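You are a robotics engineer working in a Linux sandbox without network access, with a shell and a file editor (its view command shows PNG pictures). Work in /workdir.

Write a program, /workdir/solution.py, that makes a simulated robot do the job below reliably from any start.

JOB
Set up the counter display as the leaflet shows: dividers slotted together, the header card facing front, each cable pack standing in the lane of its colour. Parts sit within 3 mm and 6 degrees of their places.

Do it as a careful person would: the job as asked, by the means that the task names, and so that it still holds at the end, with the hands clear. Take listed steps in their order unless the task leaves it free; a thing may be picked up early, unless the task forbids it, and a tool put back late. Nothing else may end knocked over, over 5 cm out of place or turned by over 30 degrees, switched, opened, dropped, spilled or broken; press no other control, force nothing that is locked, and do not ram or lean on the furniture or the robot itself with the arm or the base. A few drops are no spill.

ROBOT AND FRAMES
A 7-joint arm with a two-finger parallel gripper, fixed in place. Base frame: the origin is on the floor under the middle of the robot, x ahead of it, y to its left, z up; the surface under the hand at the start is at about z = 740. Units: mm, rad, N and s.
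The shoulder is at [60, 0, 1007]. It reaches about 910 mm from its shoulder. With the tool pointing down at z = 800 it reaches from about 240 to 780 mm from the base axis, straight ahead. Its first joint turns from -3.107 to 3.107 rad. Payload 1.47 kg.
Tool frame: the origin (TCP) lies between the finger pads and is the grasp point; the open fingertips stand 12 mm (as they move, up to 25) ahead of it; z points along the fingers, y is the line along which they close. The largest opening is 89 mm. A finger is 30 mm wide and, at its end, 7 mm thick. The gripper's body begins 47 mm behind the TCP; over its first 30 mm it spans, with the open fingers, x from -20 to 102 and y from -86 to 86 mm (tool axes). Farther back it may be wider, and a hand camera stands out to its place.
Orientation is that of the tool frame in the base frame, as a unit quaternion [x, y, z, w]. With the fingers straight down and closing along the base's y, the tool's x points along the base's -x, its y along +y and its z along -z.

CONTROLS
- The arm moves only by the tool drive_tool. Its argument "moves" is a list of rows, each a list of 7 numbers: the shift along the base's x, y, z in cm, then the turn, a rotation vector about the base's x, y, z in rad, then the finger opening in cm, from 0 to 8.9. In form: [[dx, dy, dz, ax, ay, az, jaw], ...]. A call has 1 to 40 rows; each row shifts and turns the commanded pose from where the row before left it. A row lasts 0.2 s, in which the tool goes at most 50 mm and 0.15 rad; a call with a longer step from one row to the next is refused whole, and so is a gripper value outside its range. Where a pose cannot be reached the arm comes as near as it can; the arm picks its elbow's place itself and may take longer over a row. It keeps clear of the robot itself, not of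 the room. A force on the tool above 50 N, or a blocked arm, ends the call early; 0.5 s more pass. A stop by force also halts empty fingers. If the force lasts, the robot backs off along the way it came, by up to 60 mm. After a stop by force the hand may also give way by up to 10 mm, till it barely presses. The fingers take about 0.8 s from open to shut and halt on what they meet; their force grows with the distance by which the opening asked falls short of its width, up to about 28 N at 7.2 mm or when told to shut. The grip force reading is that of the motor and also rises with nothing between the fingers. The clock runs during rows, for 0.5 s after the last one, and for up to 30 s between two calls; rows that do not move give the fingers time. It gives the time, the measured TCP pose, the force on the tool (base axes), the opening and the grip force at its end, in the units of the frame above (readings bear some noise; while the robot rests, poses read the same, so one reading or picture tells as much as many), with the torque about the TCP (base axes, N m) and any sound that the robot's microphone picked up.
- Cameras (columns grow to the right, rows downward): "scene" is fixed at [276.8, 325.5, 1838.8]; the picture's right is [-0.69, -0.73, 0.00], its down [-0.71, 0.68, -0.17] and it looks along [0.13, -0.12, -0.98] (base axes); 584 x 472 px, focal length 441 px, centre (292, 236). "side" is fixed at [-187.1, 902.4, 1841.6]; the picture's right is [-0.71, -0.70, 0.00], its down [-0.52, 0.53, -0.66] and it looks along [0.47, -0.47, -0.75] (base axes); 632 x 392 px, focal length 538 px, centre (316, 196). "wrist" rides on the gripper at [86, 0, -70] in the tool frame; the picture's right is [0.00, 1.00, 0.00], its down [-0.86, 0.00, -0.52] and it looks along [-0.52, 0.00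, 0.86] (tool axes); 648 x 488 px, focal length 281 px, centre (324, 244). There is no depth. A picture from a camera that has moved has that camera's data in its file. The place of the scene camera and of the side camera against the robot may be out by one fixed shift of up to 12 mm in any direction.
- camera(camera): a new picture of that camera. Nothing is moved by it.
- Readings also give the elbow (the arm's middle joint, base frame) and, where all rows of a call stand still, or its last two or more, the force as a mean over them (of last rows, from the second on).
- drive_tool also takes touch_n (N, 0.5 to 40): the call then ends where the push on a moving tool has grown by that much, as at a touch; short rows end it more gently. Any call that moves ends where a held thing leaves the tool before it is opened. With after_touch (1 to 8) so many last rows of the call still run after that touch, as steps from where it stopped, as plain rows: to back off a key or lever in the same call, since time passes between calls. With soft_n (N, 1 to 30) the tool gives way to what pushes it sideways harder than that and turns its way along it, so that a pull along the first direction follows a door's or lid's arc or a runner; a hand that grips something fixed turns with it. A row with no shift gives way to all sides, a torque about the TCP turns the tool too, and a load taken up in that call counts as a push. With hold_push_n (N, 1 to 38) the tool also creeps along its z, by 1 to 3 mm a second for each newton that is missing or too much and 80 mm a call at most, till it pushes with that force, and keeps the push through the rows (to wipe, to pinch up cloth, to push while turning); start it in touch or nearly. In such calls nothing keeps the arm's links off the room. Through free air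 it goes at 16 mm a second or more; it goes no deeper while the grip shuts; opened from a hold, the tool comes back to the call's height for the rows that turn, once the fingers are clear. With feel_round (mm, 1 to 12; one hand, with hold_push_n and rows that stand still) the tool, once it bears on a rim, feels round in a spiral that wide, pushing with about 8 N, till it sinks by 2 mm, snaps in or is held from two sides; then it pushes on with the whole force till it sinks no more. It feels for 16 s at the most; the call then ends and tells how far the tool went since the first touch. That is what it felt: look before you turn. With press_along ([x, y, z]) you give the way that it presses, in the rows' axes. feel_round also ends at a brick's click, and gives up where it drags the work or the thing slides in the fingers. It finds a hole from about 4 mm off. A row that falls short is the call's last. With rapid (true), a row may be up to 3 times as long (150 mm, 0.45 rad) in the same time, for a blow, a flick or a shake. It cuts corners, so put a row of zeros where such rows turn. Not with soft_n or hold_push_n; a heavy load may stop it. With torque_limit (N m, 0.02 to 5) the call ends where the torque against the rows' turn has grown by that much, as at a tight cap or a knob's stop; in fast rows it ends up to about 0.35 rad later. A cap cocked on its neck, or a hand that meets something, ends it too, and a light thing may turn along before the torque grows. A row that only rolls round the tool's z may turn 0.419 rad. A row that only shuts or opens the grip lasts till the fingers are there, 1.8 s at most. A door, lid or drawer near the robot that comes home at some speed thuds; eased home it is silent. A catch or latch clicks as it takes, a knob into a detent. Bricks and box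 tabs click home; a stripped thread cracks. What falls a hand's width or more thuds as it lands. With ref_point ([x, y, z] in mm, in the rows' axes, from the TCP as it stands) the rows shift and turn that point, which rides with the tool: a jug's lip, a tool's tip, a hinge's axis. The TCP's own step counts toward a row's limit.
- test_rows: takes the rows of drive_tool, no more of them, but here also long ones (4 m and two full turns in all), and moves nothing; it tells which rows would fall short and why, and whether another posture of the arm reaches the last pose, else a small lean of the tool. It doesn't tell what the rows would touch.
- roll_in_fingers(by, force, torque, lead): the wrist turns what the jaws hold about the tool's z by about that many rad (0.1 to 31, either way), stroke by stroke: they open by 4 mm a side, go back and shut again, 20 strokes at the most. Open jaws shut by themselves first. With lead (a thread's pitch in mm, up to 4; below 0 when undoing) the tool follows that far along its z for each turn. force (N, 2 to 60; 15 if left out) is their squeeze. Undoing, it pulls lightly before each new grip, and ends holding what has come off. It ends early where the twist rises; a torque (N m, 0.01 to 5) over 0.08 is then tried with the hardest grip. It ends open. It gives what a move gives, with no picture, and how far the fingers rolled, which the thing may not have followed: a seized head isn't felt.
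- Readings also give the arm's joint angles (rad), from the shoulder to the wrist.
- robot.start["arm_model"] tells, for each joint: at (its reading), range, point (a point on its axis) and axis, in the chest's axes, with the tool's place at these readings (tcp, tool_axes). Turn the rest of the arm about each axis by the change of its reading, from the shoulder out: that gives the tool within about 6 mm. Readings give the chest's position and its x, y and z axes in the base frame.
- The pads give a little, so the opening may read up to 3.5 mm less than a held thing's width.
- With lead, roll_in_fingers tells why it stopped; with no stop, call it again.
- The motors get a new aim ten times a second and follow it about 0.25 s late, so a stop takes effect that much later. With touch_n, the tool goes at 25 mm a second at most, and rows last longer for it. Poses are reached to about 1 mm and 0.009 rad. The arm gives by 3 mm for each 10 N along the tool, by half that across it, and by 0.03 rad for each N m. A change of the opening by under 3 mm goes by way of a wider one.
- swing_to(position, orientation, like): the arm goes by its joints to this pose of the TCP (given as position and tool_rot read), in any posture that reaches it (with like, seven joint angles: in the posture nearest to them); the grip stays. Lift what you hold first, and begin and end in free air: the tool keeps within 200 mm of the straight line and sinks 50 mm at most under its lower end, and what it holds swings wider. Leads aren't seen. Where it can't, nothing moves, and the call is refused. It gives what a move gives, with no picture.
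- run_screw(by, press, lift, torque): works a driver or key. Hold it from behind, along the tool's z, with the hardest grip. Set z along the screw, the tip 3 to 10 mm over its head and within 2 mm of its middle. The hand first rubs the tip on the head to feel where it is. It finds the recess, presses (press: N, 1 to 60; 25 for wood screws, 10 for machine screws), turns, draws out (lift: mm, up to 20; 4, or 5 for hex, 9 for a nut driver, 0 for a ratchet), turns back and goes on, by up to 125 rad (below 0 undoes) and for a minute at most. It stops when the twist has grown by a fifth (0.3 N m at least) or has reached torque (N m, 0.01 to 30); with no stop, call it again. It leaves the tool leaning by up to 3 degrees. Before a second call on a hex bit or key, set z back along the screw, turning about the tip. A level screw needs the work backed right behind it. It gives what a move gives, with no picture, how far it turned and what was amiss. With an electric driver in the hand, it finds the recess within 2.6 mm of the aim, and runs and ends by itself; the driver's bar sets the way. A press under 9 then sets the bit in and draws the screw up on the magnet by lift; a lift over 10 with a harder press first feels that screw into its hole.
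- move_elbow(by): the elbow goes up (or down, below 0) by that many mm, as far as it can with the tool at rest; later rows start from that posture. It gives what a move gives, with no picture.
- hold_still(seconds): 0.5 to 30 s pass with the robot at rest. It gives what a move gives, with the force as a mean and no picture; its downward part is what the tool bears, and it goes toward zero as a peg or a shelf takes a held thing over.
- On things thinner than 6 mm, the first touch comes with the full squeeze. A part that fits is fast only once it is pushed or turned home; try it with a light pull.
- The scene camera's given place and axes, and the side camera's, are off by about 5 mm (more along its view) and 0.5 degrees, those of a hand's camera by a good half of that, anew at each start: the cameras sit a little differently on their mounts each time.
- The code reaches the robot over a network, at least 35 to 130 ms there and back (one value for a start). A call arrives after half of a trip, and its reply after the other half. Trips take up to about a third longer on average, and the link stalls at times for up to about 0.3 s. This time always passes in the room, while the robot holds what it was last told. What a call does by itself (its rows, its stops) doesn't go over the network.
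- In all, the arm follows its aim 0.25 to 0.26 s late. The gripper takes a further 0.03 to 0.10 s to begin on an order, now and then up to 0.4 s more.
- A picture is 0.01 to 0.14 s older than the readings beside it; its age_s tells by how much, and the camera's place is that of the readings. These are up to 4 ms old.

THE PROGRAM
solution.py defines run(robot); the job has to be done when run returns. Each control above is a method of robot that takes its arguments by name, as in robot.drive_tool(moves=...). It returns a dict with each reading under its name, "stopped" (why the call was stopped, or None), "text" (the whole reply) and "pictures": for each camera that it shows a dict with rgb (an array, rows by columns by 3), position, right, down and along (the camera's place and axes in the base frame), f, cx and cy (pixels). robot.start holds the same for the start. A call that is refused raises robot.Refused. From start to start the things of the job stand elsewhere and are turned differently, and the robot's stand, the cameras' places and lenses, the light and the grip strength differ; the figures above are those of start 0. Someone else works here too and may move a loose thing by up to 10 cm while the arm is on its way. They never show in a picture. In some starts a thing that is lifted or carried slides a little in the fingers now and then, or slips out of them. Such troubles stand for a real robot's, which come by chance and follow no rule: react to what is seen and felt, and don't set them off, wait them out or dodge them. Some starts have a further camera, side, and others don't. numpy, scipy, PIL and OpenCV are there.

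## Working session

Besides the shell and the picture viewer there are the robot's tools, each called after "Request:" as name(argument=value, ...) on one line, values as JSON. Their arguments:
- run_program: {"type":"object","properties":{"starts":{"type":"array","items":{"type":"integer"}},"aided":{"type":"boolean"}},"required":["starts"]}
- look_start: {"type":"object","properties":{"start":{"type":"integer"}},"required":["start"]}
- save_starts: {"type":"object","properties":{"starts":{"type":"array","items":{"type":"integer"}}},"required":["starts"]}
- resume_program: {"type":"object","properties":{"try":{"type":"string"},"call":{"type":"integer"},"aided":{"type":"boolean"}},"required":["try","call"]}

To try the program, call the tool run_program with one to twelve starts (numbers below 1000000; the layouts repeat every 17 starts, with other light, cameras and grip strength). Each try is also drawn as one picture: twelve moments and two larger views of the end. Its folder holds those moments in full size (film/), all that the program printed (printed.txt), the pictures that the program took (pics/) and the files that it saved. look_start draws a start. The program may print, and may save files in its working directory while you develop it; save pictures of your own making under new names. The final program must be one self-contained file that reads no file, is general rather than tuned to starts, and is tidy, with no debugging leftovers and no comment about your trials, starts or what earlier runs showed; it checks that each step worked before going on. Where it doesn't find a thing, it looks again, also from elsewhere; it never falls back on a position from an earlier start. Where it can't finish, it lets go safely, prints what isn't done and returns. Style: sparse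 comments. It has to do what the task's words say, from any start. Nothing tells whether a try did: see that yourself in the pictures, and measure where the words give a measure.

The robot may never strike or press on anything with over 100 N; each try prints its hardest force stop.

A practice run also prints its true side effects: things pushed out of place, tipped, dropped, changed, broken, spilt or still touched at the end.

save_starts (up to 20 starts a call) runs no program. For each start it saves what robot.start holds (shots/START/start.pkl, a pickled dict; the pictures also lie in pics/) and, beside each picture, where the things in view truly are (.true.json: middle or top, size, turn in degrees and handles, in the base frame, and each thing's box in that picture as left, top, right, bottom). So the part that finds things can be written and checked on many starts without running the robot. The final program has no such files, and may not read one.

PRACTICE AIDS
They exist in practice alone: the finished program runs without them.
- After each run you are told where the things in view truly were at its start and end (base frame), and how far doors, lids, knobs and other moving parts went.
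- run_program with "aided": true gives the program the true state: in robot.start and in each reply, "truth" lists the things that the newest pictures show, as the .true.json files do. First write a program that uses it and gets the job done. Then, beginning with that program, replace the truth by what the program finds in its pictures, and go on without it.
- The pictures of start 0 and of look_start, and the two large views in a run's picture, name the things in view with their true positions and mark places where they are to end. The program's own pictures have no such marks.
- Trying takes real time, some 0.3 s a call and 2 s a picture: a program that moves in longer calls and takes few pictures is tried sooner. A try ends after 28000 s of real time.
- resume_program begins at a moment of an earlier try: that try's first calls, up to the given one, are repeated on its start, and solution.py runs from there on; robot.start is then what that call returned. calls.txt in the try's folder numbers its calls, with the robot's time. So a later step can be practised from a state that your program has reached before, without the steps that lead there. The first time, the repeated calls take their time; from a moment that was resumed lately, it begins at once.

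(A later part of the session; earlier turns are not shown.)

```bash
cd /workdir && cat dev/p6_job.py
```

```text
# The job.

NEEDED = [(RACK, "wood", 1), (LONG, "white", 1), (SHORT, "white", 3), (CARD, "green", 1),
          *((PACK, colour, 2) for colour in COLOURS)]
SWEEPS = [(540, 90, range(-50, 101, 25)), (370, -90, range(85, -66, -25)),
          (440, 90, range(-62, 100, 25)), (620, -90, range(88, -63, -25))]
PATIENCE, TRIES = 12, 14
LOOKOUT, ALL_ROUND = 965.0, rad([-135, -45, 45, 135])
HOVER, ENTERED = 72.0, 32.0
FEELERS = [(0, 0), (0, 0), (0, 0), (1.2, 0), (-1.2, 0), (0, 1.2), (0, -1.2), (2.2, 0), (-2.2, 0), (0, 0)]


class Job:
    def __init__(self, robot):
        self.robot, self.arm = robot, Arm(robot)
        self.lens = Lens(robot.start["pictures"]["wrist"], self.arm.pose)
        self.stand = self.table = self.plan = self.hold = self.spot = None
        self.things, self.lost, self.steps, self.failed = [], [], [], []

    @property
    def places(self):
        return [place for step in self.steps for place in step]

    @property
    def loose(self):
        placed = [place.part for place in self.places]
        return [thing for thing in self.things if thing.kind in PARTS and thing not in placed]

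    def assign(self, place, part):
        self.stand.riders = [rider for rider in self.stand.riders if rider is not place.part] + [part] * bool(part)
        place.part = part

    # Looking

    def look(self):
        picture = self.robot.camera(camera="wrist")["pictures"]["wrist"]
        return View(picture, self.arm.pose, self.arm.opening, self.lens)

    def look_from(self, pose):
        while crowding(within_reach(pose), UP, OPEN, self.things) > 1:
            pose = shifted(pose, 30 * UP)
        self.arm.jaw = OPEN
        self.arm.go(within_reach(pose))
        return self.look()

    def tour(self, poses):
        """Views from those of some poses that the arm gets to."""
        views = []
        for pose in poses:
            with suppress(Trouble):
                views.append(self.look_from(pose))
        return views or [self.look()]

    def sweep(self, r, turn, angles):
        return self.tour(self.lens.aimed(polar(r, a, TABLE), a + rad(turn), rad(25), 460) for a in rad(angles))

    def look_around(self, target, headings, height=LOOKOUT):
        distance = (height - self.lens.aimed(target, 0, 0, 1)[2, 3]) / self.lens.mount[2, 2]
        rolls = np.clip(np.sort(wrap(azimuth(target) - headings)), -2.8, 2.8)
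        return self.tour(self.lens.aimed(target, azimuth(target) - roll, 0, distance) for roll in rolls)

    def take_stock(self):
        """Sweeps the table till the stand and all parts are found."""
        views = []
        for sweep in SWEEPS:
            views += self.sweep(*sweep)
            if not self.stand:
                self.lens.set_balance(views)
                self.find_stand(views)
            if self.stand and sweep is not SWEEPS[0] and self.find_parts(views):
                break
        if not self.stand:
            raise Trouble("the stand was not found")
        self.table = bare_table(views, self.things)
        self.things += leaflets(self.table, self.things)
        for part in list(self.lost):
            self.find_again(part, views)

    def find_stand(self, views):
        """The stand is the dark box with four coloured labels; it also serves to calibrate the camera."""
        for _, box in search(views, STAND, "dark", []):
            close = self.look_around(box.middle, box.front + rad([0, 90, 180, 270])) if radius(box.middle) > 280 else []
            for pose in (box.pose, box.pose @ HALF_TURN) if close else ():
                stand = replace(box, pose=pose)
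                calibrate(self.lens, close, stand)
                lanes, clearness = read_labels(close, stand.pose)
                if clearness > 0.15:
                    stand.riders = [Thing(LABEL, c, stand.pose @ frame((x, FRONT, 0))) for x, c in zip(LANES, lanes)]
                    calibrate(self.lens, close + views, stand)
                    self.stand, self.things, self.steps = stand, [stand, *stand.riders], steps(stand, lanes)
                    return
                self.lens.mount = self.lens.given

    def find_parts(self, views):
        """Finds the parts that stand upright; tells whether that is all of them."""
        self.things, self.lost = [self.stand, *self.stand.riders], []
        for kind, paint, count in NEEDED:
            found = [thing for score, thing in search(views, kind, paint, self.things) if score > 0.13][:count]
            for rack, part in itertools.product(self.things, found):
                if (rack.kind, kind) == (RACK, LONG):
                    # A groove looks much like the rack's edge; the divider shows which is which.
                    rack.pose = rack.pose @ frame((0, wrap(apply(inv(rack.pose), part.middle)[1], 50), 0))
            self.things += found + [Thing(HOLDER, "wood", card.pose) for card in found if kind is CARD]
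            self.lost += [Thing(kind, paint, self.stand.pose) for _ in range(count - len(found)) if kind in PARTS]
        return not self.lost

    def follow_stand(self, views, things=None):
        """Keeps up with small shifts of the stand; tells whether it is still seen there."""
        pose, share = fit(views, self.stand, things or self.things, ON_TABLE)
        if share > 0.45:
            self.stand.move(pose)
        return share > 0.45

    def find_stand_again(self):
        def fitted(start):
            stand.move(start)
            stand.move(fit(views, stand, self.things, ON_TABLE, (14, 8))[0])
            return fit(views, stand, self.things, ON_TABLE, (4, 2))

        stand, old = self.stand, self.stand.pose
        views = self.look_around(stand.middle, azimuth(stand.middle) + ALL_ROUND, CRUISE)
        for sweep in SWEEPS:
            starts = [old] + [pose for _, pose in peaks(footprints(views, STAND, "any"), STAND, [], 8)]
            pose, share = max(map(fitted, starts + [pose @ HALF_TURN for pose in starts]), key=lambda result: result[1])
            stand.move(pose if share > 0.45 else old)
            if share > 0.45:
                return
            views += self.sweep(*sweep)
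        raise Trouble("the stand was not found again")

    def find_again(self, part, views):
        """Finds a part that has fallen or been moved: in these views or in sweeps, then from close by."""
        covered = any(not other.standing and other.gap(part.hull) < 10 for other in self.loose)
        for sweep in SWEEPS:
            pose, score = locate(views, part, self.things, self.table)
            if score > 0.2:
                seen = replace(part, pose=pose)
                height = max(seen.hull[:, 2].max() + 60, LOOKOUT)
                close = self.look_around(seen.middle, azimuth(seen.middle) + ALL_ROUND, height)
                pose, score = locate(close, seen, self.things, self.table, 50)
            if score > 0.4 or covered:
                part.pose = pose if score > 0.4 else part.pose
                self.lost.remove(part)
                self.things.append(part)
                return
            views = views + self.sweep(*sweep)
        raise Trouble(f"the {part} was not found again")

    def lose(self, part):
        self.things.remove(part)
        self.lost.append(part)

    def review(self, spot):
        """Looks round a spot and finds again whatever is no longer where it was."""
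        views = self.look_around(spot * (1, 1, 0) + TABLE * UP, azimuth(spot) + ALL_ROUND, CRUISE - 40)
        near = [thing for thing in (self.stand, *self.loose) if np.linalg.norm((thing.middle - spot)[:2]) < 220]
        doubt = self.stand in near and not self.follow_stand(views)
        for part in list(self.lost):
            self.find_again(part, views)
        if doubt and not self.follow_stand(views):
            self.find_stand_again()
        for part in self.loose:
            if part in near:
                pose, share = measure(views, part, self.things)
                if share > 0.45:
                    part.pose = pose
                else:
                    self.lose(part)
                    self.find_again(part, views)

    # Handling

    def approach(self, plan):
        """Measures a standing part from close by."""
        part = plan.part
        side = -part.pose[:3, 1]
        if part.kind is not CARD and side @ outward(part.pose) > 0:
            side = -side
        aside = {PACK: 0, CARD: 60}.get(part.kind, 40)
        view = self.look_from(shifted(plan.pick, 80 * UP + aside * side))
        pose, share = measure([view], part, self.things)
        if share > 0.5:
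            part.pose = pose
        else:
            part.doubt()

    def reach(self, plan):
        """Feels its way down to where the hand begins its way in to a part."""
        self.arm.jaw = plan.grip.jaws[0]
        self.arm.go(shifted(plan.pick, plan.way_in), step=5, touch_n=6)
        self.arm.trim(shifted(plan.pick, plan.way_in), [(0, 0, 25)], 0.8)

    def grasp(self, plan):
        arm, part, grip = self.arm, plan.part, plan.grip
        if part.standing and plan.final:
            self.approach(plan)
            arm.grip(grip.jaws[0])
            arm.glide(shifted(plan.pick, 1.6 * plan.way_in), shifted(plan.pick, plan.way_in), step=12)
        else:
            self.reach(plan)
        stop = plan.pick @ frame((0, 0, -7 * grip.by_edges))
        if went := arm.line(stop, step=5 if part.standing else 2.5, touch_n=4):
            arm.trim(stop, [(0, 0, 25)], 0.8)
            if grip.by_edges:
                arm.line(arm.aim @ frame((0, 0, 12)), step=0.6, touch_n=3)
            arm.grip(max(grip.width - 12, 0))
        if not (went and max(0.5 * grip.width, grip.width - 5) < arm.opening < grip.width + 2):
            arm.grip(grip.jaws[0])
            arm.line(shifted(plan.pick, plan.way_in), step=5, touch_n=8)
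            raise Trouble(f"the {part} was not gripped" if went else f"the hand met something near the {part}")
        # The pads square the part up and centre it; in their plane it stays as it was.
        off = twist(inv(arm.pose) @ plan.pick) * (1, 0, 1, 0, 1, 0)
        self.plan, self.hold = plan, frame(off[:3], off[3:]) @ inv(grip.tool)

    def see_hold(self, view, slack, slides, least=0.0):
        """Measures how the held part sits in the fingers, where it may have slid down; small changes are passed over."""
        part = replace(self.plan.part, pose=self.arm.pose @ self.hold)
        others = [thing for thing in self.things if thing is not self.plan.part]
        pose, share = fit_from([view], part, others, slack, [shifted(part.pose, -slide * UP) for slide in slides])
        if share > (0.6 if least else 0.3) and np.linalg.norm((pose - part.pose)[:3, 3]) > least:
            self.hold = inv(self.arm.pose) @ pose

    def carry(self, goal):
        """Takes the held part above a tool pose, no higher than it needs to clear what is in the way."""
        arm, part = self.arm, self.plan.part
        arm.glide(shifted(arm.aim, 30 * UP), step=8)
        if self.plan.grip.by_edges:
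            self.see_hold(self.look(), (2, 3, 0.5, 0.005, 0.005, 0.04), (0, -3, 3))
        points = np.vstack([apply(self.hold, part.kind.hull), *map(corners, hand_boxes(arm.opening))])

        def raised(T):
            return within_reach(shifted(T, (level - apply(T, points)[:, 2].min()) * UP))

        for level in TABLE + np.array([80, 130, 205, 285]):
            first, hops = raised(arm.aim), arm.hops(raised(goal), 0.3, raised)
            route = [first] + [pose for pose, _ in hops]
            swept = np.vstack([apply(between(a, b, share), points)
                               for a, b in zip(route, route[1:]) for share in (0, 0.25, 0.5, 0.75, 1)])
            if min(thing.gap(swept) for thing in self.things if thing is not part) > 18:
                break
        arm.glide(way_up(arm.aim, first[2, 3])[0], first, step=16)
        arm.swing(hops)

    def take_aim(self, plan):
        """Sees how the part hangs and where the stand is; gives the tool pose that seats the part."""
        if plan.final:
            view = self.look()
            if plan.part.kind is PACK:
                self.see_hold(view, (0.7, 2, 4, 0.05, 0.01, 0.03), (0, 5, 10, 15), 5.5)
            part = replace(plan.part, pose=self.arm.pose @ self.hold)
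            others = [thing for thing in self.things if thing is not plan.part] + [part]
            if part.kind in (LONG, SHORT):
                # A held divider lies in the tool's middle plane, so any offset seen is the camera's.
                pose, share = fit([view], part, others, (0, 0.5, 0, 0, 0, 0), (4, 2, 2))
                if share > 0.5:
                    self.lens.mount = shifted(self.lens.mount, (part.pose - pose)[:3, 3] @ self.arm.pose[:3, :3])
            if not self.follow_stand([view], others):
                self.stand.doubt()
        return plan.goal @ inv(self.hold)

    def set_down(self, plan):
        arm, kind, base = self.arm, plan.part.kind, plan.place.base
        half = kind.size[0] / 2
        stride, force, torque = (20, 3, 1) if kind is PACK else (2.5, 4, 0.2)
        ahead = -45 * self.stand.pose[:3, 1] * (kind is PACK and plan.final)
        self.carry(shifted(plan.goal @ inv(self.hold), ahead))
        goal = self.take_aim(plan)
        arm.glide(way_up(goal, arm.aim[2, 3])[0], shifted(goal, HOVER * UP), step=16)
        # It counts as down when it is lower than anything that it can catch on; it may have slid in the fingers.
        down = max(plan.early + 2.5, 15 if base and base.kind is RACK else {SHORT: 15, CARD: 34}.get(kind, 28))
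        along = 0.0
        for across, turn in FEELERS:
            goal = self.take_aim(plan) @ self.hold @ upright(along, across, 0, turn / half) @ inv(self.hold)
            arm.trim(shifted(goal, HOVER * UP), apply(self.hold, [(-half, 0, 0), (half, 0, 0)]), 0.5)
            if arm.feel_down(shifted(goal, ENTERED * UP), stride, force, torque):
                arm.line(shifted(arm.aim, ((plan.early or -6) - ENTERED) * UP), step=1.2, touch_n=5)
            if base and base is not self.stand and (arm.pose - goal)[2, 3] > down:
                arm.feel_round()
            if (arm.pose - goal)[2, 3] < down:
                plan.part.pose = plan.goal
                return self.release()
            along += 0.8 * np.clip(arm.torque @ (goal @ self.hold)[:3, 1] / 0.15, -1, 1) * plan.final
            arm.glide(shifted(arm.aim, (HOVER - (arm.pose - goal)[2, 3]) * UP), step=8)
        raise Trouble(f"the {plan.part} does not go in")

    def release(self):
        arm, jaw, self.plan = self.arm, self.plan.grip.jaws[1], None
        arm.grip(jaw)
        arm.glide(shifted(arm.aim, way_out(arm.aim, arm.aim @ self.hold)), step=8)
        arm.rise()

    def drag(self, plan):
        arm, part = self.arm, plan.part
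        self.reach(plan)
        arm.line(shifted(plan.pick, 8 * UP), step=5, touch_n=3)
        arm.line(shifted(arm.aim, -16 * UP), step=1.5, touch_n=3)
        arm.press_along(((plan.goal @ part.kind.pivot)[:3, 3] - part.middle) * (1, 1, 0))
        part.pose = plan.goal
        arm.rise()

    def move(self, plan):
        """Carries out a plan, and keeps in mind where and with which grip it fails."""
        part = plan.part
        part.handled += 1
        try:
            if plan.grip.width:
                self.grasp(plan)
                self.set_down(plan)
            else:
                self.drag(plan)
        except Trouble as why:
            self.spot = self.arm.pose[:3, 3]
            if not isinstance(why, Slip):
                self.failed.append(plan.drop if self.plan else plan.pick)
                if not (self.plan or part.standing):
                    part.barred += (plan.grip.width,)
            raise
        for thing in self.things:
            thing.barred, thing.doubted = (), False

    def set_aside(self, part):
        """Moves a part to where it can be gripped better; tells whether there was a way."""
        homes = [place for place in self.places if not place.part]
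        plan = detour(part, homes, self.things, self.table, self.arm.chain, self.failed)
        if plan:
            self.move(plan)
            self.review(part.middle)
        return bool(plan)

    def bring(self, places):
        """One move toward filling these places; parts that lie astray on the stand go first."""
        for place, part in itertools.product(places, self.loose):
            if place.holds(part):
                return self.assign(place, part)
        loose = [part for part in self.loose if part.handled < PATIENCE]
        astray = [part for part in loose
                  if (np.abs(apply(inv(self.stand.pose), part.hull)[:, :2]) < (122, 48)).all(1).any()]
        wanted = [part for part in loose if any(place.takes(part) for place in places)]
        near = [part for part in loose if part.handled < 2 and part not in wanted
                and any(part.gap(other.hull) < 40 for other in wanted)]

        def unblocked(part, place, turn):
            column = np.vstack([apply(shifted(place.pose(), up * UP), part.kind.hull) for up in range(0, 60, 6)])
            return all(other.gap(column) > 0 for other in astray if other is not part)

        for parts in (astray, wanted, near):
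            plan = choose(places, [part for part in parts if part in wanted], top_grips(places[0].kind),
                          self.things, self.arm.chain, self.failed, unblocked)
            if plan:
                self.move(plan)
                return self.assign(plan.place, plan.part)
            if any(self.set_aside(part) for part in parts):
                return
        self.failed.clear()
        for part in wanted:
            self.spot, part.barred = part.middle, ()
        raise Trouble(f"there is no way to bring the {places[0].name}")

    def inspect(self, places):
        """Looks at the parts in these places and reopens those that are off."""
        self.spot, dividers = self.stand.middle, places[0].paint == "white"
        headings = self.stand.front + rad([-40, 140 if dividers else 40])
        views = self.look_around(self.stand.middle + 35 * UP, headings, LOOKOUT + 15)
        if not self.follow_stand(views):
            raise Trouble("the stand is not where it was")
        for place in places:
            part = place.part
            slack = (2, 2, 0, 0.03 * (part.kind is CARD), 0, 0.03)
            pose, share = fit(views, part, self.things, slack)
            if share < 0.5:
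                starts = [shifted(part.pose, high * UP) for high in (5, 15, 25, 35)]
                raised, better = fit_from(views, part, self.things, (2, 2, 3, 0.03, 0.03, 0.03), starts)
                pose, share = (raised, better) if better > share + 0.15 else (pose, share)
            part.pose = righted(views, part, pose)
            if share < 0.25 or not place.holds(part):
                self.assign(place, None)
            if share < 0.25:
                self.lose(part)
        if self.lost:
            raise Trouble(f"the {self.lost[0]} is not in its place")

    def withdraw(self):
        """Puts back what the hand holds and lifts it clear."""
        arm = self.arm
        with suppress(Trouble):
            if self.plan and arm.holding():
                part = self.plan.part
                rest = next((t for t in self.things if t.kind in GROOVES and t.gap(part.hull) < -5), None)
                origin = Place(part.kind, part.paint, rest, inv(rest.pose) @ part.pose if rest else part.pose)
                self.set_down(Plan(origin, part, self.plan.grip))
        with suppress(Trouble):
            if self.plan and arm.holding():
                arm.line(shifted(arm.aim, (TABLE - arm.aim[2, 3]) * UP), step=4, touch_n=4)
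        if self.plan:
            part, held = self.plan.part, arm.pose @ self.hold
            if held[:3, 0] @ part.pose[:3, 0] < 0.8:
                part.pose = held
            self.lose(part)
            self.release()
        arm.rise()

    def fill(self, steps):
        """Does the last of these steps, and what has come undone of the others."""
        shown = [place for step in steps for place in step if (place.paint == "white") == (steps[-1][0].paint == "white")]
        self.spot, troubled = self.stand.middle, False
        for _ in range(TRIES):
            try:
                if troubled:
                    self.withdraw()
                    self.review(self.spot)
                troubled = False
                for step in steps:
                    while empty := [place for place in step if not place.part]:
                        self.bring(empty)
                self.inspect(shown)
                if all(place.part for place in shown):
                    return
            except Trouble as why:
                print(f"Trying again: {why}.")
                troubled = True
        raise Trouble("a step would not work")


def run(robot):
    job = Job(robot)
    try:
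        job.take_stock()
        for count in range(len(job.steps)):
            job.fill(job.steps[:count + 1])
    except Trouble as why:
        print(f"Stopped: {why}.")
        with suppress(Trouble):
            job.withdraw()
    undone = [place.name for place in job.places if not place.part] if job.steps else ["everything"]
    print(f"Not done: {'; '.join(undone)}." if undone else "The display is set up.")
```

```bash
cd /workdir && cat dev/p3_sight.py
```

```text
# Sight: colour masks find a thing, then its model's outline is fitted to the picture.

TABLE_COLOUR = np.array([120.0, 114.0, 95.0])
HUES = {"red": (-16, 9), "orange": (11, 31), "yellow": (40, 60), "green": (64, 105), "blue": (200, 240)}
CONTRASTS = {"dark": (-0.5, -0.5, 0.87), "white": (0, 0, 0.6), "green": (-0.5, 1, -0.57), "red": (0.6, -0.63, 0),
             "orange": (0.6, -0.2, -0.52), "yellow": (0.35, 0.35, -0.86), "blue": (-0.55, 0, 0.7),
             "wood": (0.9, -0.3, -0.5), "brown": (0.8, 0.4, -1.49)}
CELL = 2.5
MAP = np.array([[CELL, 0, -400], [0, CELL, -850], [0, 0, 1]])
MAP_SIZE = (600, 800)
CELLS = np.dstack(np.meshgrid(*(np.arange(n) * CELL + MAP[k, 2] for k, n in enumerate(MAP_SIZE)), TABLE))


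class Lens:
    """The wrist camera's place on the hand, as given and as measured, and its colour cast."""

    def __init__(self, picture, tool):
        axes = np.transpose([picture[name] for name in ("right", "down", "along")])
        self.given = inv(tool) @ frame(picture["position"], Rotation.from_matrix(axes).as_rotvec())
        self.mount = self.given
        self.balance = np.ones(3)

    def aimed(self, target, heading, tilt, distance):
        """The tool pose that looks at a point."""
        T = hand((0, 0, 0), heading, tilt)
        return shifted(T, target - apply(T @ self.mount, (0, 0, distance)))

    def set_balance(self, views):
        ground = np.array([polar(r, a, TABLE) for r in range(380, 700, 15) for a in np.arange(-0.3, 1.2, 0.03)])
        seen = []
        for view in views:
            uv = view.pixels(ground)
            uv = uv[view.read(view.free, uv)].round().astype(int)
            seen.append(view.raw[uv[:, 1], uv[:, 0]])
        self.balance = TABLE_COLOUR / np.median(np.vstack(seen), axis=0)


class View:
    """A wrist picture with the tool pose at which it was taken."""

    def __init__(self, picture, tool, opening, lens):
        self.raw, self.tool, self.opening, self.lens = picture["rgb"], tool, opening, lens
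        self.f, self.centre = picture["f"], np.array([picture["cx"], picture["cy"]]) - 0.5
        self.refresh()

    def refresh(self):
        """Marks the pixels that the hand does not cover."""
        free = np.ones(self.raw.shape[:2], np.uint8)
        for box in finger_boxes(self.opening):
            self.cover(free, apply(self.tool, corners(box)), 0)
        if self.opening > 8:
            free = cv2.erode(free, np.ones((1, 19 if self.opening > 70 else 7), np.uint8))
        free[:2] = free[int(self.pixels((0, 0, -36), self.lens.mount)[1]):] = free[:, :2] = free[:, -2:] = 0
        self.free, self.masks, self.contrasts = free > 0, {}, {}

    @property
    def camera(self):
        return self.tool @ self.lens.mount

    def pixels(self, points, camera=None):
        local = apply(inv(self.camera if camera is None else camera), points)
        return self.f * local[..., :2] / np.maximum(local[..., 2:], 1.0) + self.centre

    def of_map(self, level):
        """The homography from the map, at some height above the table, to the picture."""
        K = np.array([[self.f, 0, self.centre[0]], [0, self.f, self.centre[1]], [0, 0, 1]])
        return K @ (inv(self.camera) @ frame((0, 0, TABLE + level)))[:3, [0, 1, 3]] @ MAP

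    def cover(self, image, points, value):
        cv2.fillConvexPoly(image, cv2.convexHull(self.pixels(points).round().astype(np.int32)), value)

    def rays(self, uv):
        """Directions whose unit is the depth along the camera's axis."""
        flat = (uv - self.centre) / self.f
        return np.concatenate([flat, np.ones_like(flat[..., :1])], -1) @ self.camera[:3, :3].T

    @staticmethod
    def read(image, uv):
        return map_coordinates(image, [uv[..., 1], uv[..., 0]], order=int(image.dtype != bool))

    def contrast(self, paint):
        if paint not in self.contrasts:
            self.contrasts[paint] = (self.raw @ (self.lens.balance * CONTRASTS[paint])).astype(np.float32)
        return self.contrasts[paint]

    def mask(self, paint):
        if paint not in self.masks:
            rgb = cv2.GaussianBlur((self.raw * self.lens.balance).astype(np.float32), (0, 0), 0.6)
            hue, saturation, value = cv2.split(cv2.cvtColor(rgb, cv2.COLOR_RGB2HSV))
            warmth = -rgb @ np.array(CONTRASTS["dark"], np.float32)
            if paint == "dark":
                mask = (warmth < 0.08 * value + 3) & (saturation * value < 0.3 * value + 8) & (value < 175)
            elif paint == "white":
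                mask = (warmth < 0.21 * value) & (saturation < 0.2) & (value > np.where(warmth > 0.05 * value, 85, 165))
            elif paint == "table":
                mask = (hue > 36) & (hue < 62) & (saturation > 0.15) & (saturation < 0.34)
            elif paint == "any":
                mask = ~self.mask("table")
            elif paint == "wood":
                mask = (hue > 27) & (hue < 41.5) & (saturation > 0.24) & (saturation < 0.45)
            elif paint == "brown":
                mask = (hue > 27) & (hue < 42) & (saturation > 0.34) & (saturation < 0.52)
            else:
                low, high = HUES[paint]
                mask = ((hue - low) % 360 < high - low) & (saturation > (0.3 if paint == "blue" else 0.4)) & (value > 25)
            self.masks[paint] = mask
        return self.masks[paint]


@dataclass
class Edges:
    """Model points matched to pixels, their edges' directions, and those of all points tried."""
    points: np.ndarray
    uv: np.ndarray
    normal: np.ndarray
    ways: np.ndarray
    tried: np.ndarray


def outline(view, thing, pose, others, reach):
    """Which model points lie on a thing's visible outline, with their pixels and outward normals."""
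    kind, eye = thing.kind, view.camera[:3, 3]
    world = apply(pose, kind.points)
    uv = view.pixels(world)
    along = view.pixels(apply(pose, kind.points + kind.ways)) - uv
    scale = np.linalg.norm(along, axis=1, keepdims=True) + 1e-9
    normal = along[:, ::-1] * (1, -1) / scale
    ahead, behind = (np.isfinite(first_hit(kind.skin, pose, eye, view.rays(uv + side * normal)))
                     for side in (0.25, -0.25))
    normal[ahead] *= -1
    keep = (ahead != behind) & (scale[:, 0] > 0.15) & (kind.face is None or apply(inv(pose), eye)[1] < -25)
    keep &= (kind.points[:, 2] > kind.clear_above) | (pose[2, 2] < 0.95)
    probes = uv[:, None] + normal[:, None] * np.array([-2.0, 0.0, 2.0, reach / 2 + 1])[:, None]
    keep &= view.read(view.free, probes).all(1)
    keep = np.flatnonzero(keep)
    depth = apply(inv(view.camera), world)[:, 2:]
    for other in others:
        if len(keep) and (kind, other.kind) != (LABEL, STAND):
            hit = first_hit(other.kind.boxes, other.pose, eye, view.rays(probes[keep]))
            hidden = hit < (np.inf if other.paint == thing.paint else depth[keep])
            keep = keep[~hidden.any(1)]
    return keep, uv[keep], normal[keep]


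def match(view, thing, pose, others, reach):
    """Where the picture's edges lie beside the outline."""
    others = [other for other in others if other is not thing]
    if thing.kind is CARD and apply(inv(pose), view.camera[:3, 3])[1] > 25:
        thing = Thing(CARD_BACK, "brown", pose)
    tried, uv, normal = outline(view, thing, pose, others, reach)
    steps = np.arange(-reach - 2.5, reach + 2.6, 0.5)
    line = uv[:, None] + normal[:, None] * steps[:, None]
    image, tangent = view.contrast(thing.paint), normal[:, None, ::-1] * (1, -1)
    profile = np.mean([view.read(image, line + side * tangent) for side in (-1, 0, 1)], axis=0)
    fall = profile[:, 2:-6] - profile[:, 6:-2]
    inside, free = view.read(view.mask(thing.paint), line), view.read(view.free, line)
    valid = (inside[:, :-8] | inside[:, 2:-6]) & free[:, :-8] & free[:, 8:]
    if thing.paint != "white":
        valid &= ~inside[:, 8:]
    steps = steps[4:-4]
    peak = (fall[:, 1:-1] >= fall[:, :-2]) & (fall[:, 1:-1] > fall[:, 2:]) & valid[:, 1:-1]
    score = np.where(peak, fall[:, 1:-1] * np.exp(-(steps[1:-1] / reach) ** 2), 0)
    best, rows = score.argmax(1) + 1, np.arange(len(uv))
    a, b, c = (fall[rows, best + k] for k in (-1, 0, 1))
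    found = (score[rows, best - 1] > 0) & (b > 6)
    offset = steps[best] + 0.25 * (a - c) / np.minimum(a - 2 * b + c, -1e-6)
    return Edges(thing.kind.points[tried[found]], (uv + offset[:, None] * normal)[found], normal[found],
                 thing.kind.ways[tried[found]], thing.kind.ways[tried])


def match_all(view, thing, pose, others, reach):
    """The same for a thing together with the labels and dividers that ride on it."""
    parts = []
    for member in (thing, *(rider for rider in thing.riders if rider.kind in (LABEL, LONG, SHORT))):
        offset = inv(thing.pose) @ member.pose
        edges = match(view, member, pose @ offset, others, reach)
        turn = np.abs(offset[:3, :3]).round().T
        parts.append((apply(offset, edges.points), edges.uv, edges.normal, edges.ways @ turn, edges.tried @ turn))
    return Edges(*map(np.concatenate, zip(*parts)))


def misfit(view, edges, pose, camera=None):
    return ((view.pixels(apply(pose, edges.points), camera) - edges.uv) * edges.normal).sum(1)


def solve(errors, x, scale):
    """Robust least squares on outline errors; the unknowns are in units of their expected size."""
    for _ in range(4):
        parts = errors(x)
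        now = np.concatenate(parts)
        trust = np.concatenate([np.full(len(part), min(1.0, 60 / (len(part) + 1))) for part in parts])
        weight = trust / (scale ** 2 + now ** 2)
        slopes = np.array([(np.concatenate(errors(x + 1e-3 * unit)) - now) / 1e-3 for unit in np.eye(len(x))])
        x = x - np.linalg.solve((slopes * weight) @ slopes.T + np.eye(len(x)), slopes @ (weight * now) + x)
    return x


def fit(views, thing, others, slack, reaches=(8, 4, 2, 2)):
    """A thing's pose from its outline, and the share of the outline that agrees.

    `slack` is how far each of its three shifts and turns may be from the pose it has.
    """
    pivot = thing.kind.pivot

    def posed(x):
        return thing.pose @ pivot @ frame(*(x * slack).reshape(2, 3)) @ inv(pivot)

    def errors(x):
        pose = posed(x)
        return [misfit(view, edges, pose) for view, edges in zip(views, found)]

    x, slack = np.zeros(6), np.array(slack, float)
    views = [view for view in views if view.read(view.free, view.pixels(thing.hull)).any()] or views[:1]
    for reach in reaches:
        found = [match_all(view, thing, posed(x), others, reach) for view in views]
        x = solve(errors, x, reach / 4)
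    agree = sum(edges.ways[np.abs(error) < 1.2].sum(0) for edges, error in zip(found, errors(x)))
    tried = sum(edges.tried.sum(0) for edges in found)
    each_way = [3 * a / b for a, b in zip(agree[:2], tried[:2]) if b >= 25 and thing.kind is STAND]
    return posed(x), min([agree.sum() / max(tried.sum(), 20), *each_way])


def fit_from(views, thing, others, slack, starts, **options):
    """The best of the fits that begin at several poses."""
    others = [other for other in others if other is not thing]
    fits = [fit(views, Thing(thing.kind, thing.paint, pose), others, slack, **options) for pose in starts]
    return max(fits, key=lambda result: result[1])


def calibrate(lens, views, stand):
    """Finds the camera's true place on the hand from views of the stand at several headings."""
    slack = np.concatenate([[5, 5, 0.7, 0.002, 0.002, 0.05], [3] * 3 + [0.006] * 3,
                            ([0.5] * 3 + [0.001] * 3) * len(views)])
    start = stand.pose

    def frames(x):
        return [frame(*part) for part in (x * slack).reshape(-1, 2, 3)]

    def errors(x):
        moved, mount, *noise = frames(x)
        return [misfit(view, edges, start @ moved, view.tool @ off @ lens.given @ mount)
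                for view, edges, off in zip(views, found, noise)]

    x = np.zeros(len(slack))
    for reach in (12, 6, 3, 2):
        found = [match_all(view, stand, stand.pose, [], reach) for view in views]
        x = solve(errors, x, reach / 4)
        moved, mount = frames(x)[:2]
        stand.move(start @ moved)
        lens.mount = lens.given @ mount
        for view in views:
            view.refresh()


LEVELS = {STAND: (4, 40), RACK: (12, 24), CARD: (45, 70, 95, 173), PACK: (12, 45, 78)}


def footprints(views, kind, paint):
    """Map of the table: how surely something of this paint and height stands on each cell."""
    votes, total = np.zeros((2, *MAP_SIZE[::-1]), np.float32)
    for view in views:
        hiding = [view.mask(colour) for colour in (["white"] if kind is RACK else HUES) if colour != paint]
        known = (view.free & (view.mask(paint) | ~np.any(hiding, axis=0))).astype(np.float32)
        layers = np.dstack([view.mask(paint) * known + 1 - known, known, np.ones_like(known)])
        warped = [cv2.warpPerspective(layers, np.linalg.inv(view.of_map(level)), MAP_SIZE) for level in LEVELS[kind]]
        weight = np.mean(warped, axis=0)[..., 1] * np.min(warped, axis=0)[..., 2]
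        if kind is CARD:
            votes, total = np.maximum(votes, np.min(warped, axis=0)[..., 0] * weight), np.float32(1)
        else:
            votes, total = votes + np.min(warped, axis=0)[..., 0] * weight, total + weight
    return votes / np.maximum(total, 0.9)


def peaks(ground, kind, others, count):
    """Poses within the arm's reach at which a kind's ground plan suits a map, with their scores, best first."""
    length, width = kind.size[0] / 2, max(kind.size[1] / 2, 2.5)
    span = np.arange(-int((length + width + 14) / CELL), int((length + width + 14) / CELL) + 1) * CELL
    u, v = np.meshgrid(span, span)
    best, yaws = np.full((2, *ground.shape), -1, np.float32)
    for yaw in np.arange(0, np.pi, min(0.2, max(5, width / 8) / length)):
        a, b = np.abs(u * np.cos(yaw) + v * np.sin(yaw)) - length, np.abs(v * np.cos(yaw) - u * np.sin(yaw)) - width
        core, sides, ends = (a < 0) & (b < 0), (a < 0) & (b > 4) & (b < 12), (b < 0) & (a > 3) & (a < 14)
        kernel = core / core.sum() - 0.6 * sides / sides.sum() - 0.4 * ends / ends.sum()
        score = cv2.filter2D(ground.astype(np.float32), -1, kernel.astype(np.float32))
        yaws[score > best] = yaw
        best = np.maximum(best, score)

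    def rule_out(pose, size, along, across):
        local = np.abs(apply(inv(pose), CELLS))
        best[(local[..., 0] < size[0] / 2 + along) & (local[..., 1] < size[1] / 2 + across)] = -1

    best[np.abs(radius(CELLS.T).T - 530) > (500 if kind is LEAFLET else 370)] = -1
    for other in others:
        rule_out(other.pose, other.kind.size, 10, 10)
    found = []
    while len(found) < count and best.max() > 0.12:
        at = np.unravel_index(best.argmax(), best.shape)
        found.append((float(best[at]), upright(*CELLS[at][:2], TABLE + kind.foot, yaws[at])))
        rule_out(found[-1][1], kind.size, 0.6 * length, 0.6 * width + 12)
    return found


def sightings(views, kind, paint, others):
    """Rough poses of upright things of one kind, with scores; dividers are expected along the rack's grooves."""
    if kind in (LONG, SHORT):
        spots = grid(range(-70, 71, 14), GROOVES[RACK], [0]) if kind is SHORT else grid([0], range(-70, 71, 10), [0])
        return [(0.35, rack.pose @ frame(spot)) for rack in others if rack.kind is RACK for spot in spots]
    return peaks(footprints(views, kind, paint), kind, others, 4)


ON_TABLE = (6, 6, 0, 0, 0, 0.1)


def search(views, kind, paint, others):
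    """The things of one kind that some views show apart from the others, with scores, surest first."""
    fitted, found = [], []
    for score, pose in sightings(views, kind, paint, others):
        if all(other.gap(pose[None, :3, 3] + 30 * UP) > 0 or other.kind in (RACK, HOLDER) for other in others):
            starts = [pose, pose @ HALF_TURN] if kind is CARD else [pose]
            pose, share = fit_from(views, Thing(kind, paint, pose), others, ON_TABLE, starts)
            fitted.append((score if kind is STAND else score * share, Thing(kind, paint, pose)))
    for score, thing in sorted(fitted, key=lambda item: -item[0]):
        if all(other.gap(thing.hull) > 3 for _, other in found):
            found.append((score, thing))
    return found


def read_labels(views, pose):
    """The colours of the four labels on a stand's front wall, and how clear the faintest is."""
    patch = grid(range(-20, 21, 4), [FRONT], range(16, 36, 4))
    shares = np.zeros((len(LANES), len(COLOURS)))
    for view in views:
        if apply(inv(pose), view.camera[:3, 3])[1] < -80:
            uv = view.pixels(apply(pose, patch + np.outer(LANES, (1, 0, 0))[:, None]))
            shares += np.transpose([view.read(view.mask(colour) & view.free, uv).mean(1) for colour in COLOURS])
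    lanes, colours = linear_sum_assignment(-shares)
    return [COLOURS[k] for k in colours], shares[lanes, colours].min()


def bare_table(views, things):
    """Map of the table top, apart from where unknown things stand on it."""
    def disc(size):
        return cv2.getStructuringElement(cv2.MORPH_ELLIPSE, (size, size))

    bare = np.any([view.read(view.mask("table") & view.free, view.pixels(CELLS)) for view in views], axis=0)
    for thing in things:
        bare |= (np.abs(apply(inv(thing.pose), CELLS)[..., :2]) < np.array(thing.kind.size[:2]) / 2 + 12).all(-1)
    bare = cv2.morphologyEx(cv2.medianBlur(bare.astype(np.uint8), 9), cv2.MORPH_OPEN, disc(17))
    regions = cv2.connectedComponents(cv2.morphologyEx(bare, cv2.MORPH_CLOSE, disc(25)))[1]
    return regions == np.bincount(regions[regions > 0]).argmax()


def leaflets(table, things):
    """The leaflet, if there is a patch of its size in the table's map; it leans away from the robot."""
    rim = cv2.convexHull(CELLS[table][:, :2].astype(np.float32))
    return [Thing(LEAFLET, "white", max(pose, pose @ HALF_TURN, key=lambda T: T[:3, 1] @ (T[:3, 3] - SHOULDER)))
            for score, pose in peaks(~table, LEAFLET, things, 3)
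            if score > 0.38 and cv2.pointPolygonTest(rim, pose[:2, 3], True) > -30]


def table_points(table, spacing, room):
    """A grid of points on the table that keep some room to its edges."""
    inside = CELL * cv2.distanceTransform(table.astype(np.uint8), cv2.DIST_L2, 3) > room
    return CELLS[::spacing, ::spacing][inside[::spacing, ::spacing]]


def measure(views, thing, others):
    """Fits a thing that should be near the pose it has; one with a level face stays level."""
    upward = np.abs(thing.pose[2, :3])
    slack = np.array([3, 3, 3, 0.03, 0.03, 0.03])
    if upward.max() > np.cos(rad(4)):
        slack = np.concatenate([4 - 3.7 * upward.round(), 0.06 * upward.round()])
        if thing.kind.foot and upward[1] < 0.5:
            slack[3:] += 0.015 * (1 - upward.round()) * (1, 0, 1)
    return fit(views, thing, others, slack)


def settled(kind, pose):
    """The pose with a face lying on the table, a floor or a rack if it is nearly that; else the pose itself."""
    levels = [kind.levelled(pose, height) for height in (0, FLOOR, 24, 40)]
    return min([*levels, pose], key=lambda T: np.abs(apply(T - pose, kind.hull)[:, 2]).max() + 3 * (T is pose))


def righted(views, thing, pose):
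    """Of a new pose and that upside down, the one whose marks show better; in doubt, the likelier after a fall."""
    def dips(view, pose):
        uv = view.pixels(apply(pose, kind.marks + grid((-1.2, 0, 1.2), [0], [0])[:, None, None]))
        level = view.read(view.contrast(thing.paint), uv)
        shown = view.read(view.free, uv).all(1) & view.read(view.mask(thing.paint), uv[:, 1:]).all(1)
        return ((level[:, 1:].min(1) - level[:, 0]) * shown).mean(1).max()

    def merit(pose):
        lengthwise = pose[:3, 0] @ thing.pose[:3, 0] if kind is CARD else 0
        return max(np.mean([dips(view, pose) for view in views]), 0) + 5 * (pose[2, 2] + lengthwise)

    kind = thing.kind
    return pose if kind.marks is None else max(pose, kind.turned(pose, 0, np.pi, 0), key=merit)


def clues(view, thing, others, table):
    """How far each pixel is from paint of the thing that nothing else explains, and where it may be hidden."""
    hidden, explained = np.zeros((2, *view.free.shape), np.uint8)
    alike = {"white": ("white", *HUES), "green": ("white", "wood", "orange", "yellow")}.get(thing.paint, [thing.paint])
    for other in others:
        for box in other.kind.boxes:
            view.cover(explained if other.paint in alike else hidden, apply(other.pose, corners(box)), 1)
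    explained = cv2.dilate(explained, np.ones((5, 5), np.uint8)) > 0
    if thing.kind is not PACK:
        inland = cv2.erode(table.astype(np.uint8), np.ones((7, 7), np.uint8))
        explained |= cv2.warpPerspective(inland, view.of_map(0), view.free.shape[::-1]) == 0
    own = view.mask(thing.paint) | (thing.kind is CARD and view.mask("brown") | view.mask("white"))
    own = cv2.morphologyEx(own.astype(np.uint8), cv2.MORPH_CLOSE, np.ones((7, 7), np.uint8))
    distance = cv2.distanceTransform((~((own > 0) & view.free & ~explained)).astype(np.uint8), cv2.DIST_L2, 3)
    return distance, (hidden > 0) | explained | np.any([view.mask(colour) for colour in HUES], axis=0)


def locate(views, thing, others, table, within=np.inf):
    """Finds a part in any attitude, within some distance of where it was; gives its pose and how sure that is."""
    kind, chance = thing.kind, np.random.default_rng(0)
    seen = [(view, *clues(view, thing, others, table)) for view in views]
    probes = kind.points[chance.choice(len(kind.points), 60, replace=False)] - kind.pivot[:3, 3]

    def support(points, blur):
        total = count = 0
        for view, distance, hidden in seen:
            uv = np.clip(view.pixels(points), 0, np.array(hidden.shape[::-1]) - 1).round().astype(int)
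            at = uv[..., 1], uv[..., 0]
            total = total + view.free[at] * np.maximum(1 - distance[at] / blur, hidden[at] - 1.0)
            count = count + view.free[at]
        return total / np.maximum(count, 2.5)

    def anneal(middles):
        turns = Rotation.from_quat(chance.normal(size=(len(middles), 4)))
        for spread in np.geomspace(1, 0.05, 26):
            offsets = probes @ turns.as_matrix().transpose(0, 2, 1)
            middles[:, 2] = np.maximum(middles[:, 2], TABLE - offsets[..., 2].min(1))
            edge, beyond = (support(middles[:, None] + points, 1.5 + 10 * spread).mean(1)
                            for points in (offsets, 1.2 * offsets[:, :30]))
            best = np.resize(np.argsort(0.4 * beyond - edge)[:25], 300)
            noise = spread * chance.normal(size=(2, 300, 3)) * chance.random((300, 1))
            noise[:, :25] = 0
            middles = middles[best] + (8 + kind.size[2] / 10) * noise[0]
            turns = Rotation.from_rotvec(0.3 * noise[1]) * turns[best]
        return frame(middles[0], turns[0].as_rotvec()) @ inv(kind.pivot)

    def judged(pose):
        sides = [pose, kind.turned(pose, 0, 0, np.pi)] if kind is CARD else [pose]
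        pose, share = fit_from(views, thing, others, (6, 6, 6, 0.2, 0.2, 0.2), sides, reaches=(10, 6, 3, 2, 2))
        score = np.sqrt(share * max(support(apply(pose @ kind.pivot, probes), 2).mean(), 0))
        return score * (1 if settled(kind, pose) is pose else 1.1), pose

    ground = table_points(table, 3, 0)
    ground = ground[np.linalg.norm((ground - thing.middle)[:, :2], axis=1) < within]
    voxels = (ground[:, None] + np.arange(2, 130, 9)[:, None] * UP).reshape(-1, 3)
    votes, found = support(voxels, 4), [judged(thing.pose)]
    for _ in range(5):
        likely = np.flatnonzero(votes >= 0.6 * votes.max(initial=1e-3))
        if len(likely):
            found.append(judged(anneal(voxels[chance.choice(likely, 2500)])))
            middle = (found[-1][1] @ kind.pivot)[:3, 3]
            votes[np.linalg.norm(voxels - middle, axis=1) < kind.size[0] / 2 + 30] *= 0.7
    lengthwise = UP if kind is PACK else np.array([1.0, 0, 0])
    for turns in ([(0, np.pi / 2, 0), (0, np.pi, 0)], np.outer(rad(range(30, 181, 30)), lengthwise)):
        pose = max(found, key=lambda result: result[0])[1]
        found += [judged(kind.turned(pose, *turn)) for turn in turns]
    score, pose = max(found, key=lambda result: result[0])
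    pose = measure(views, replace(thing, pose=settled(kind, pose)), others)[0]
    return righted(views, thing, pose), score
```

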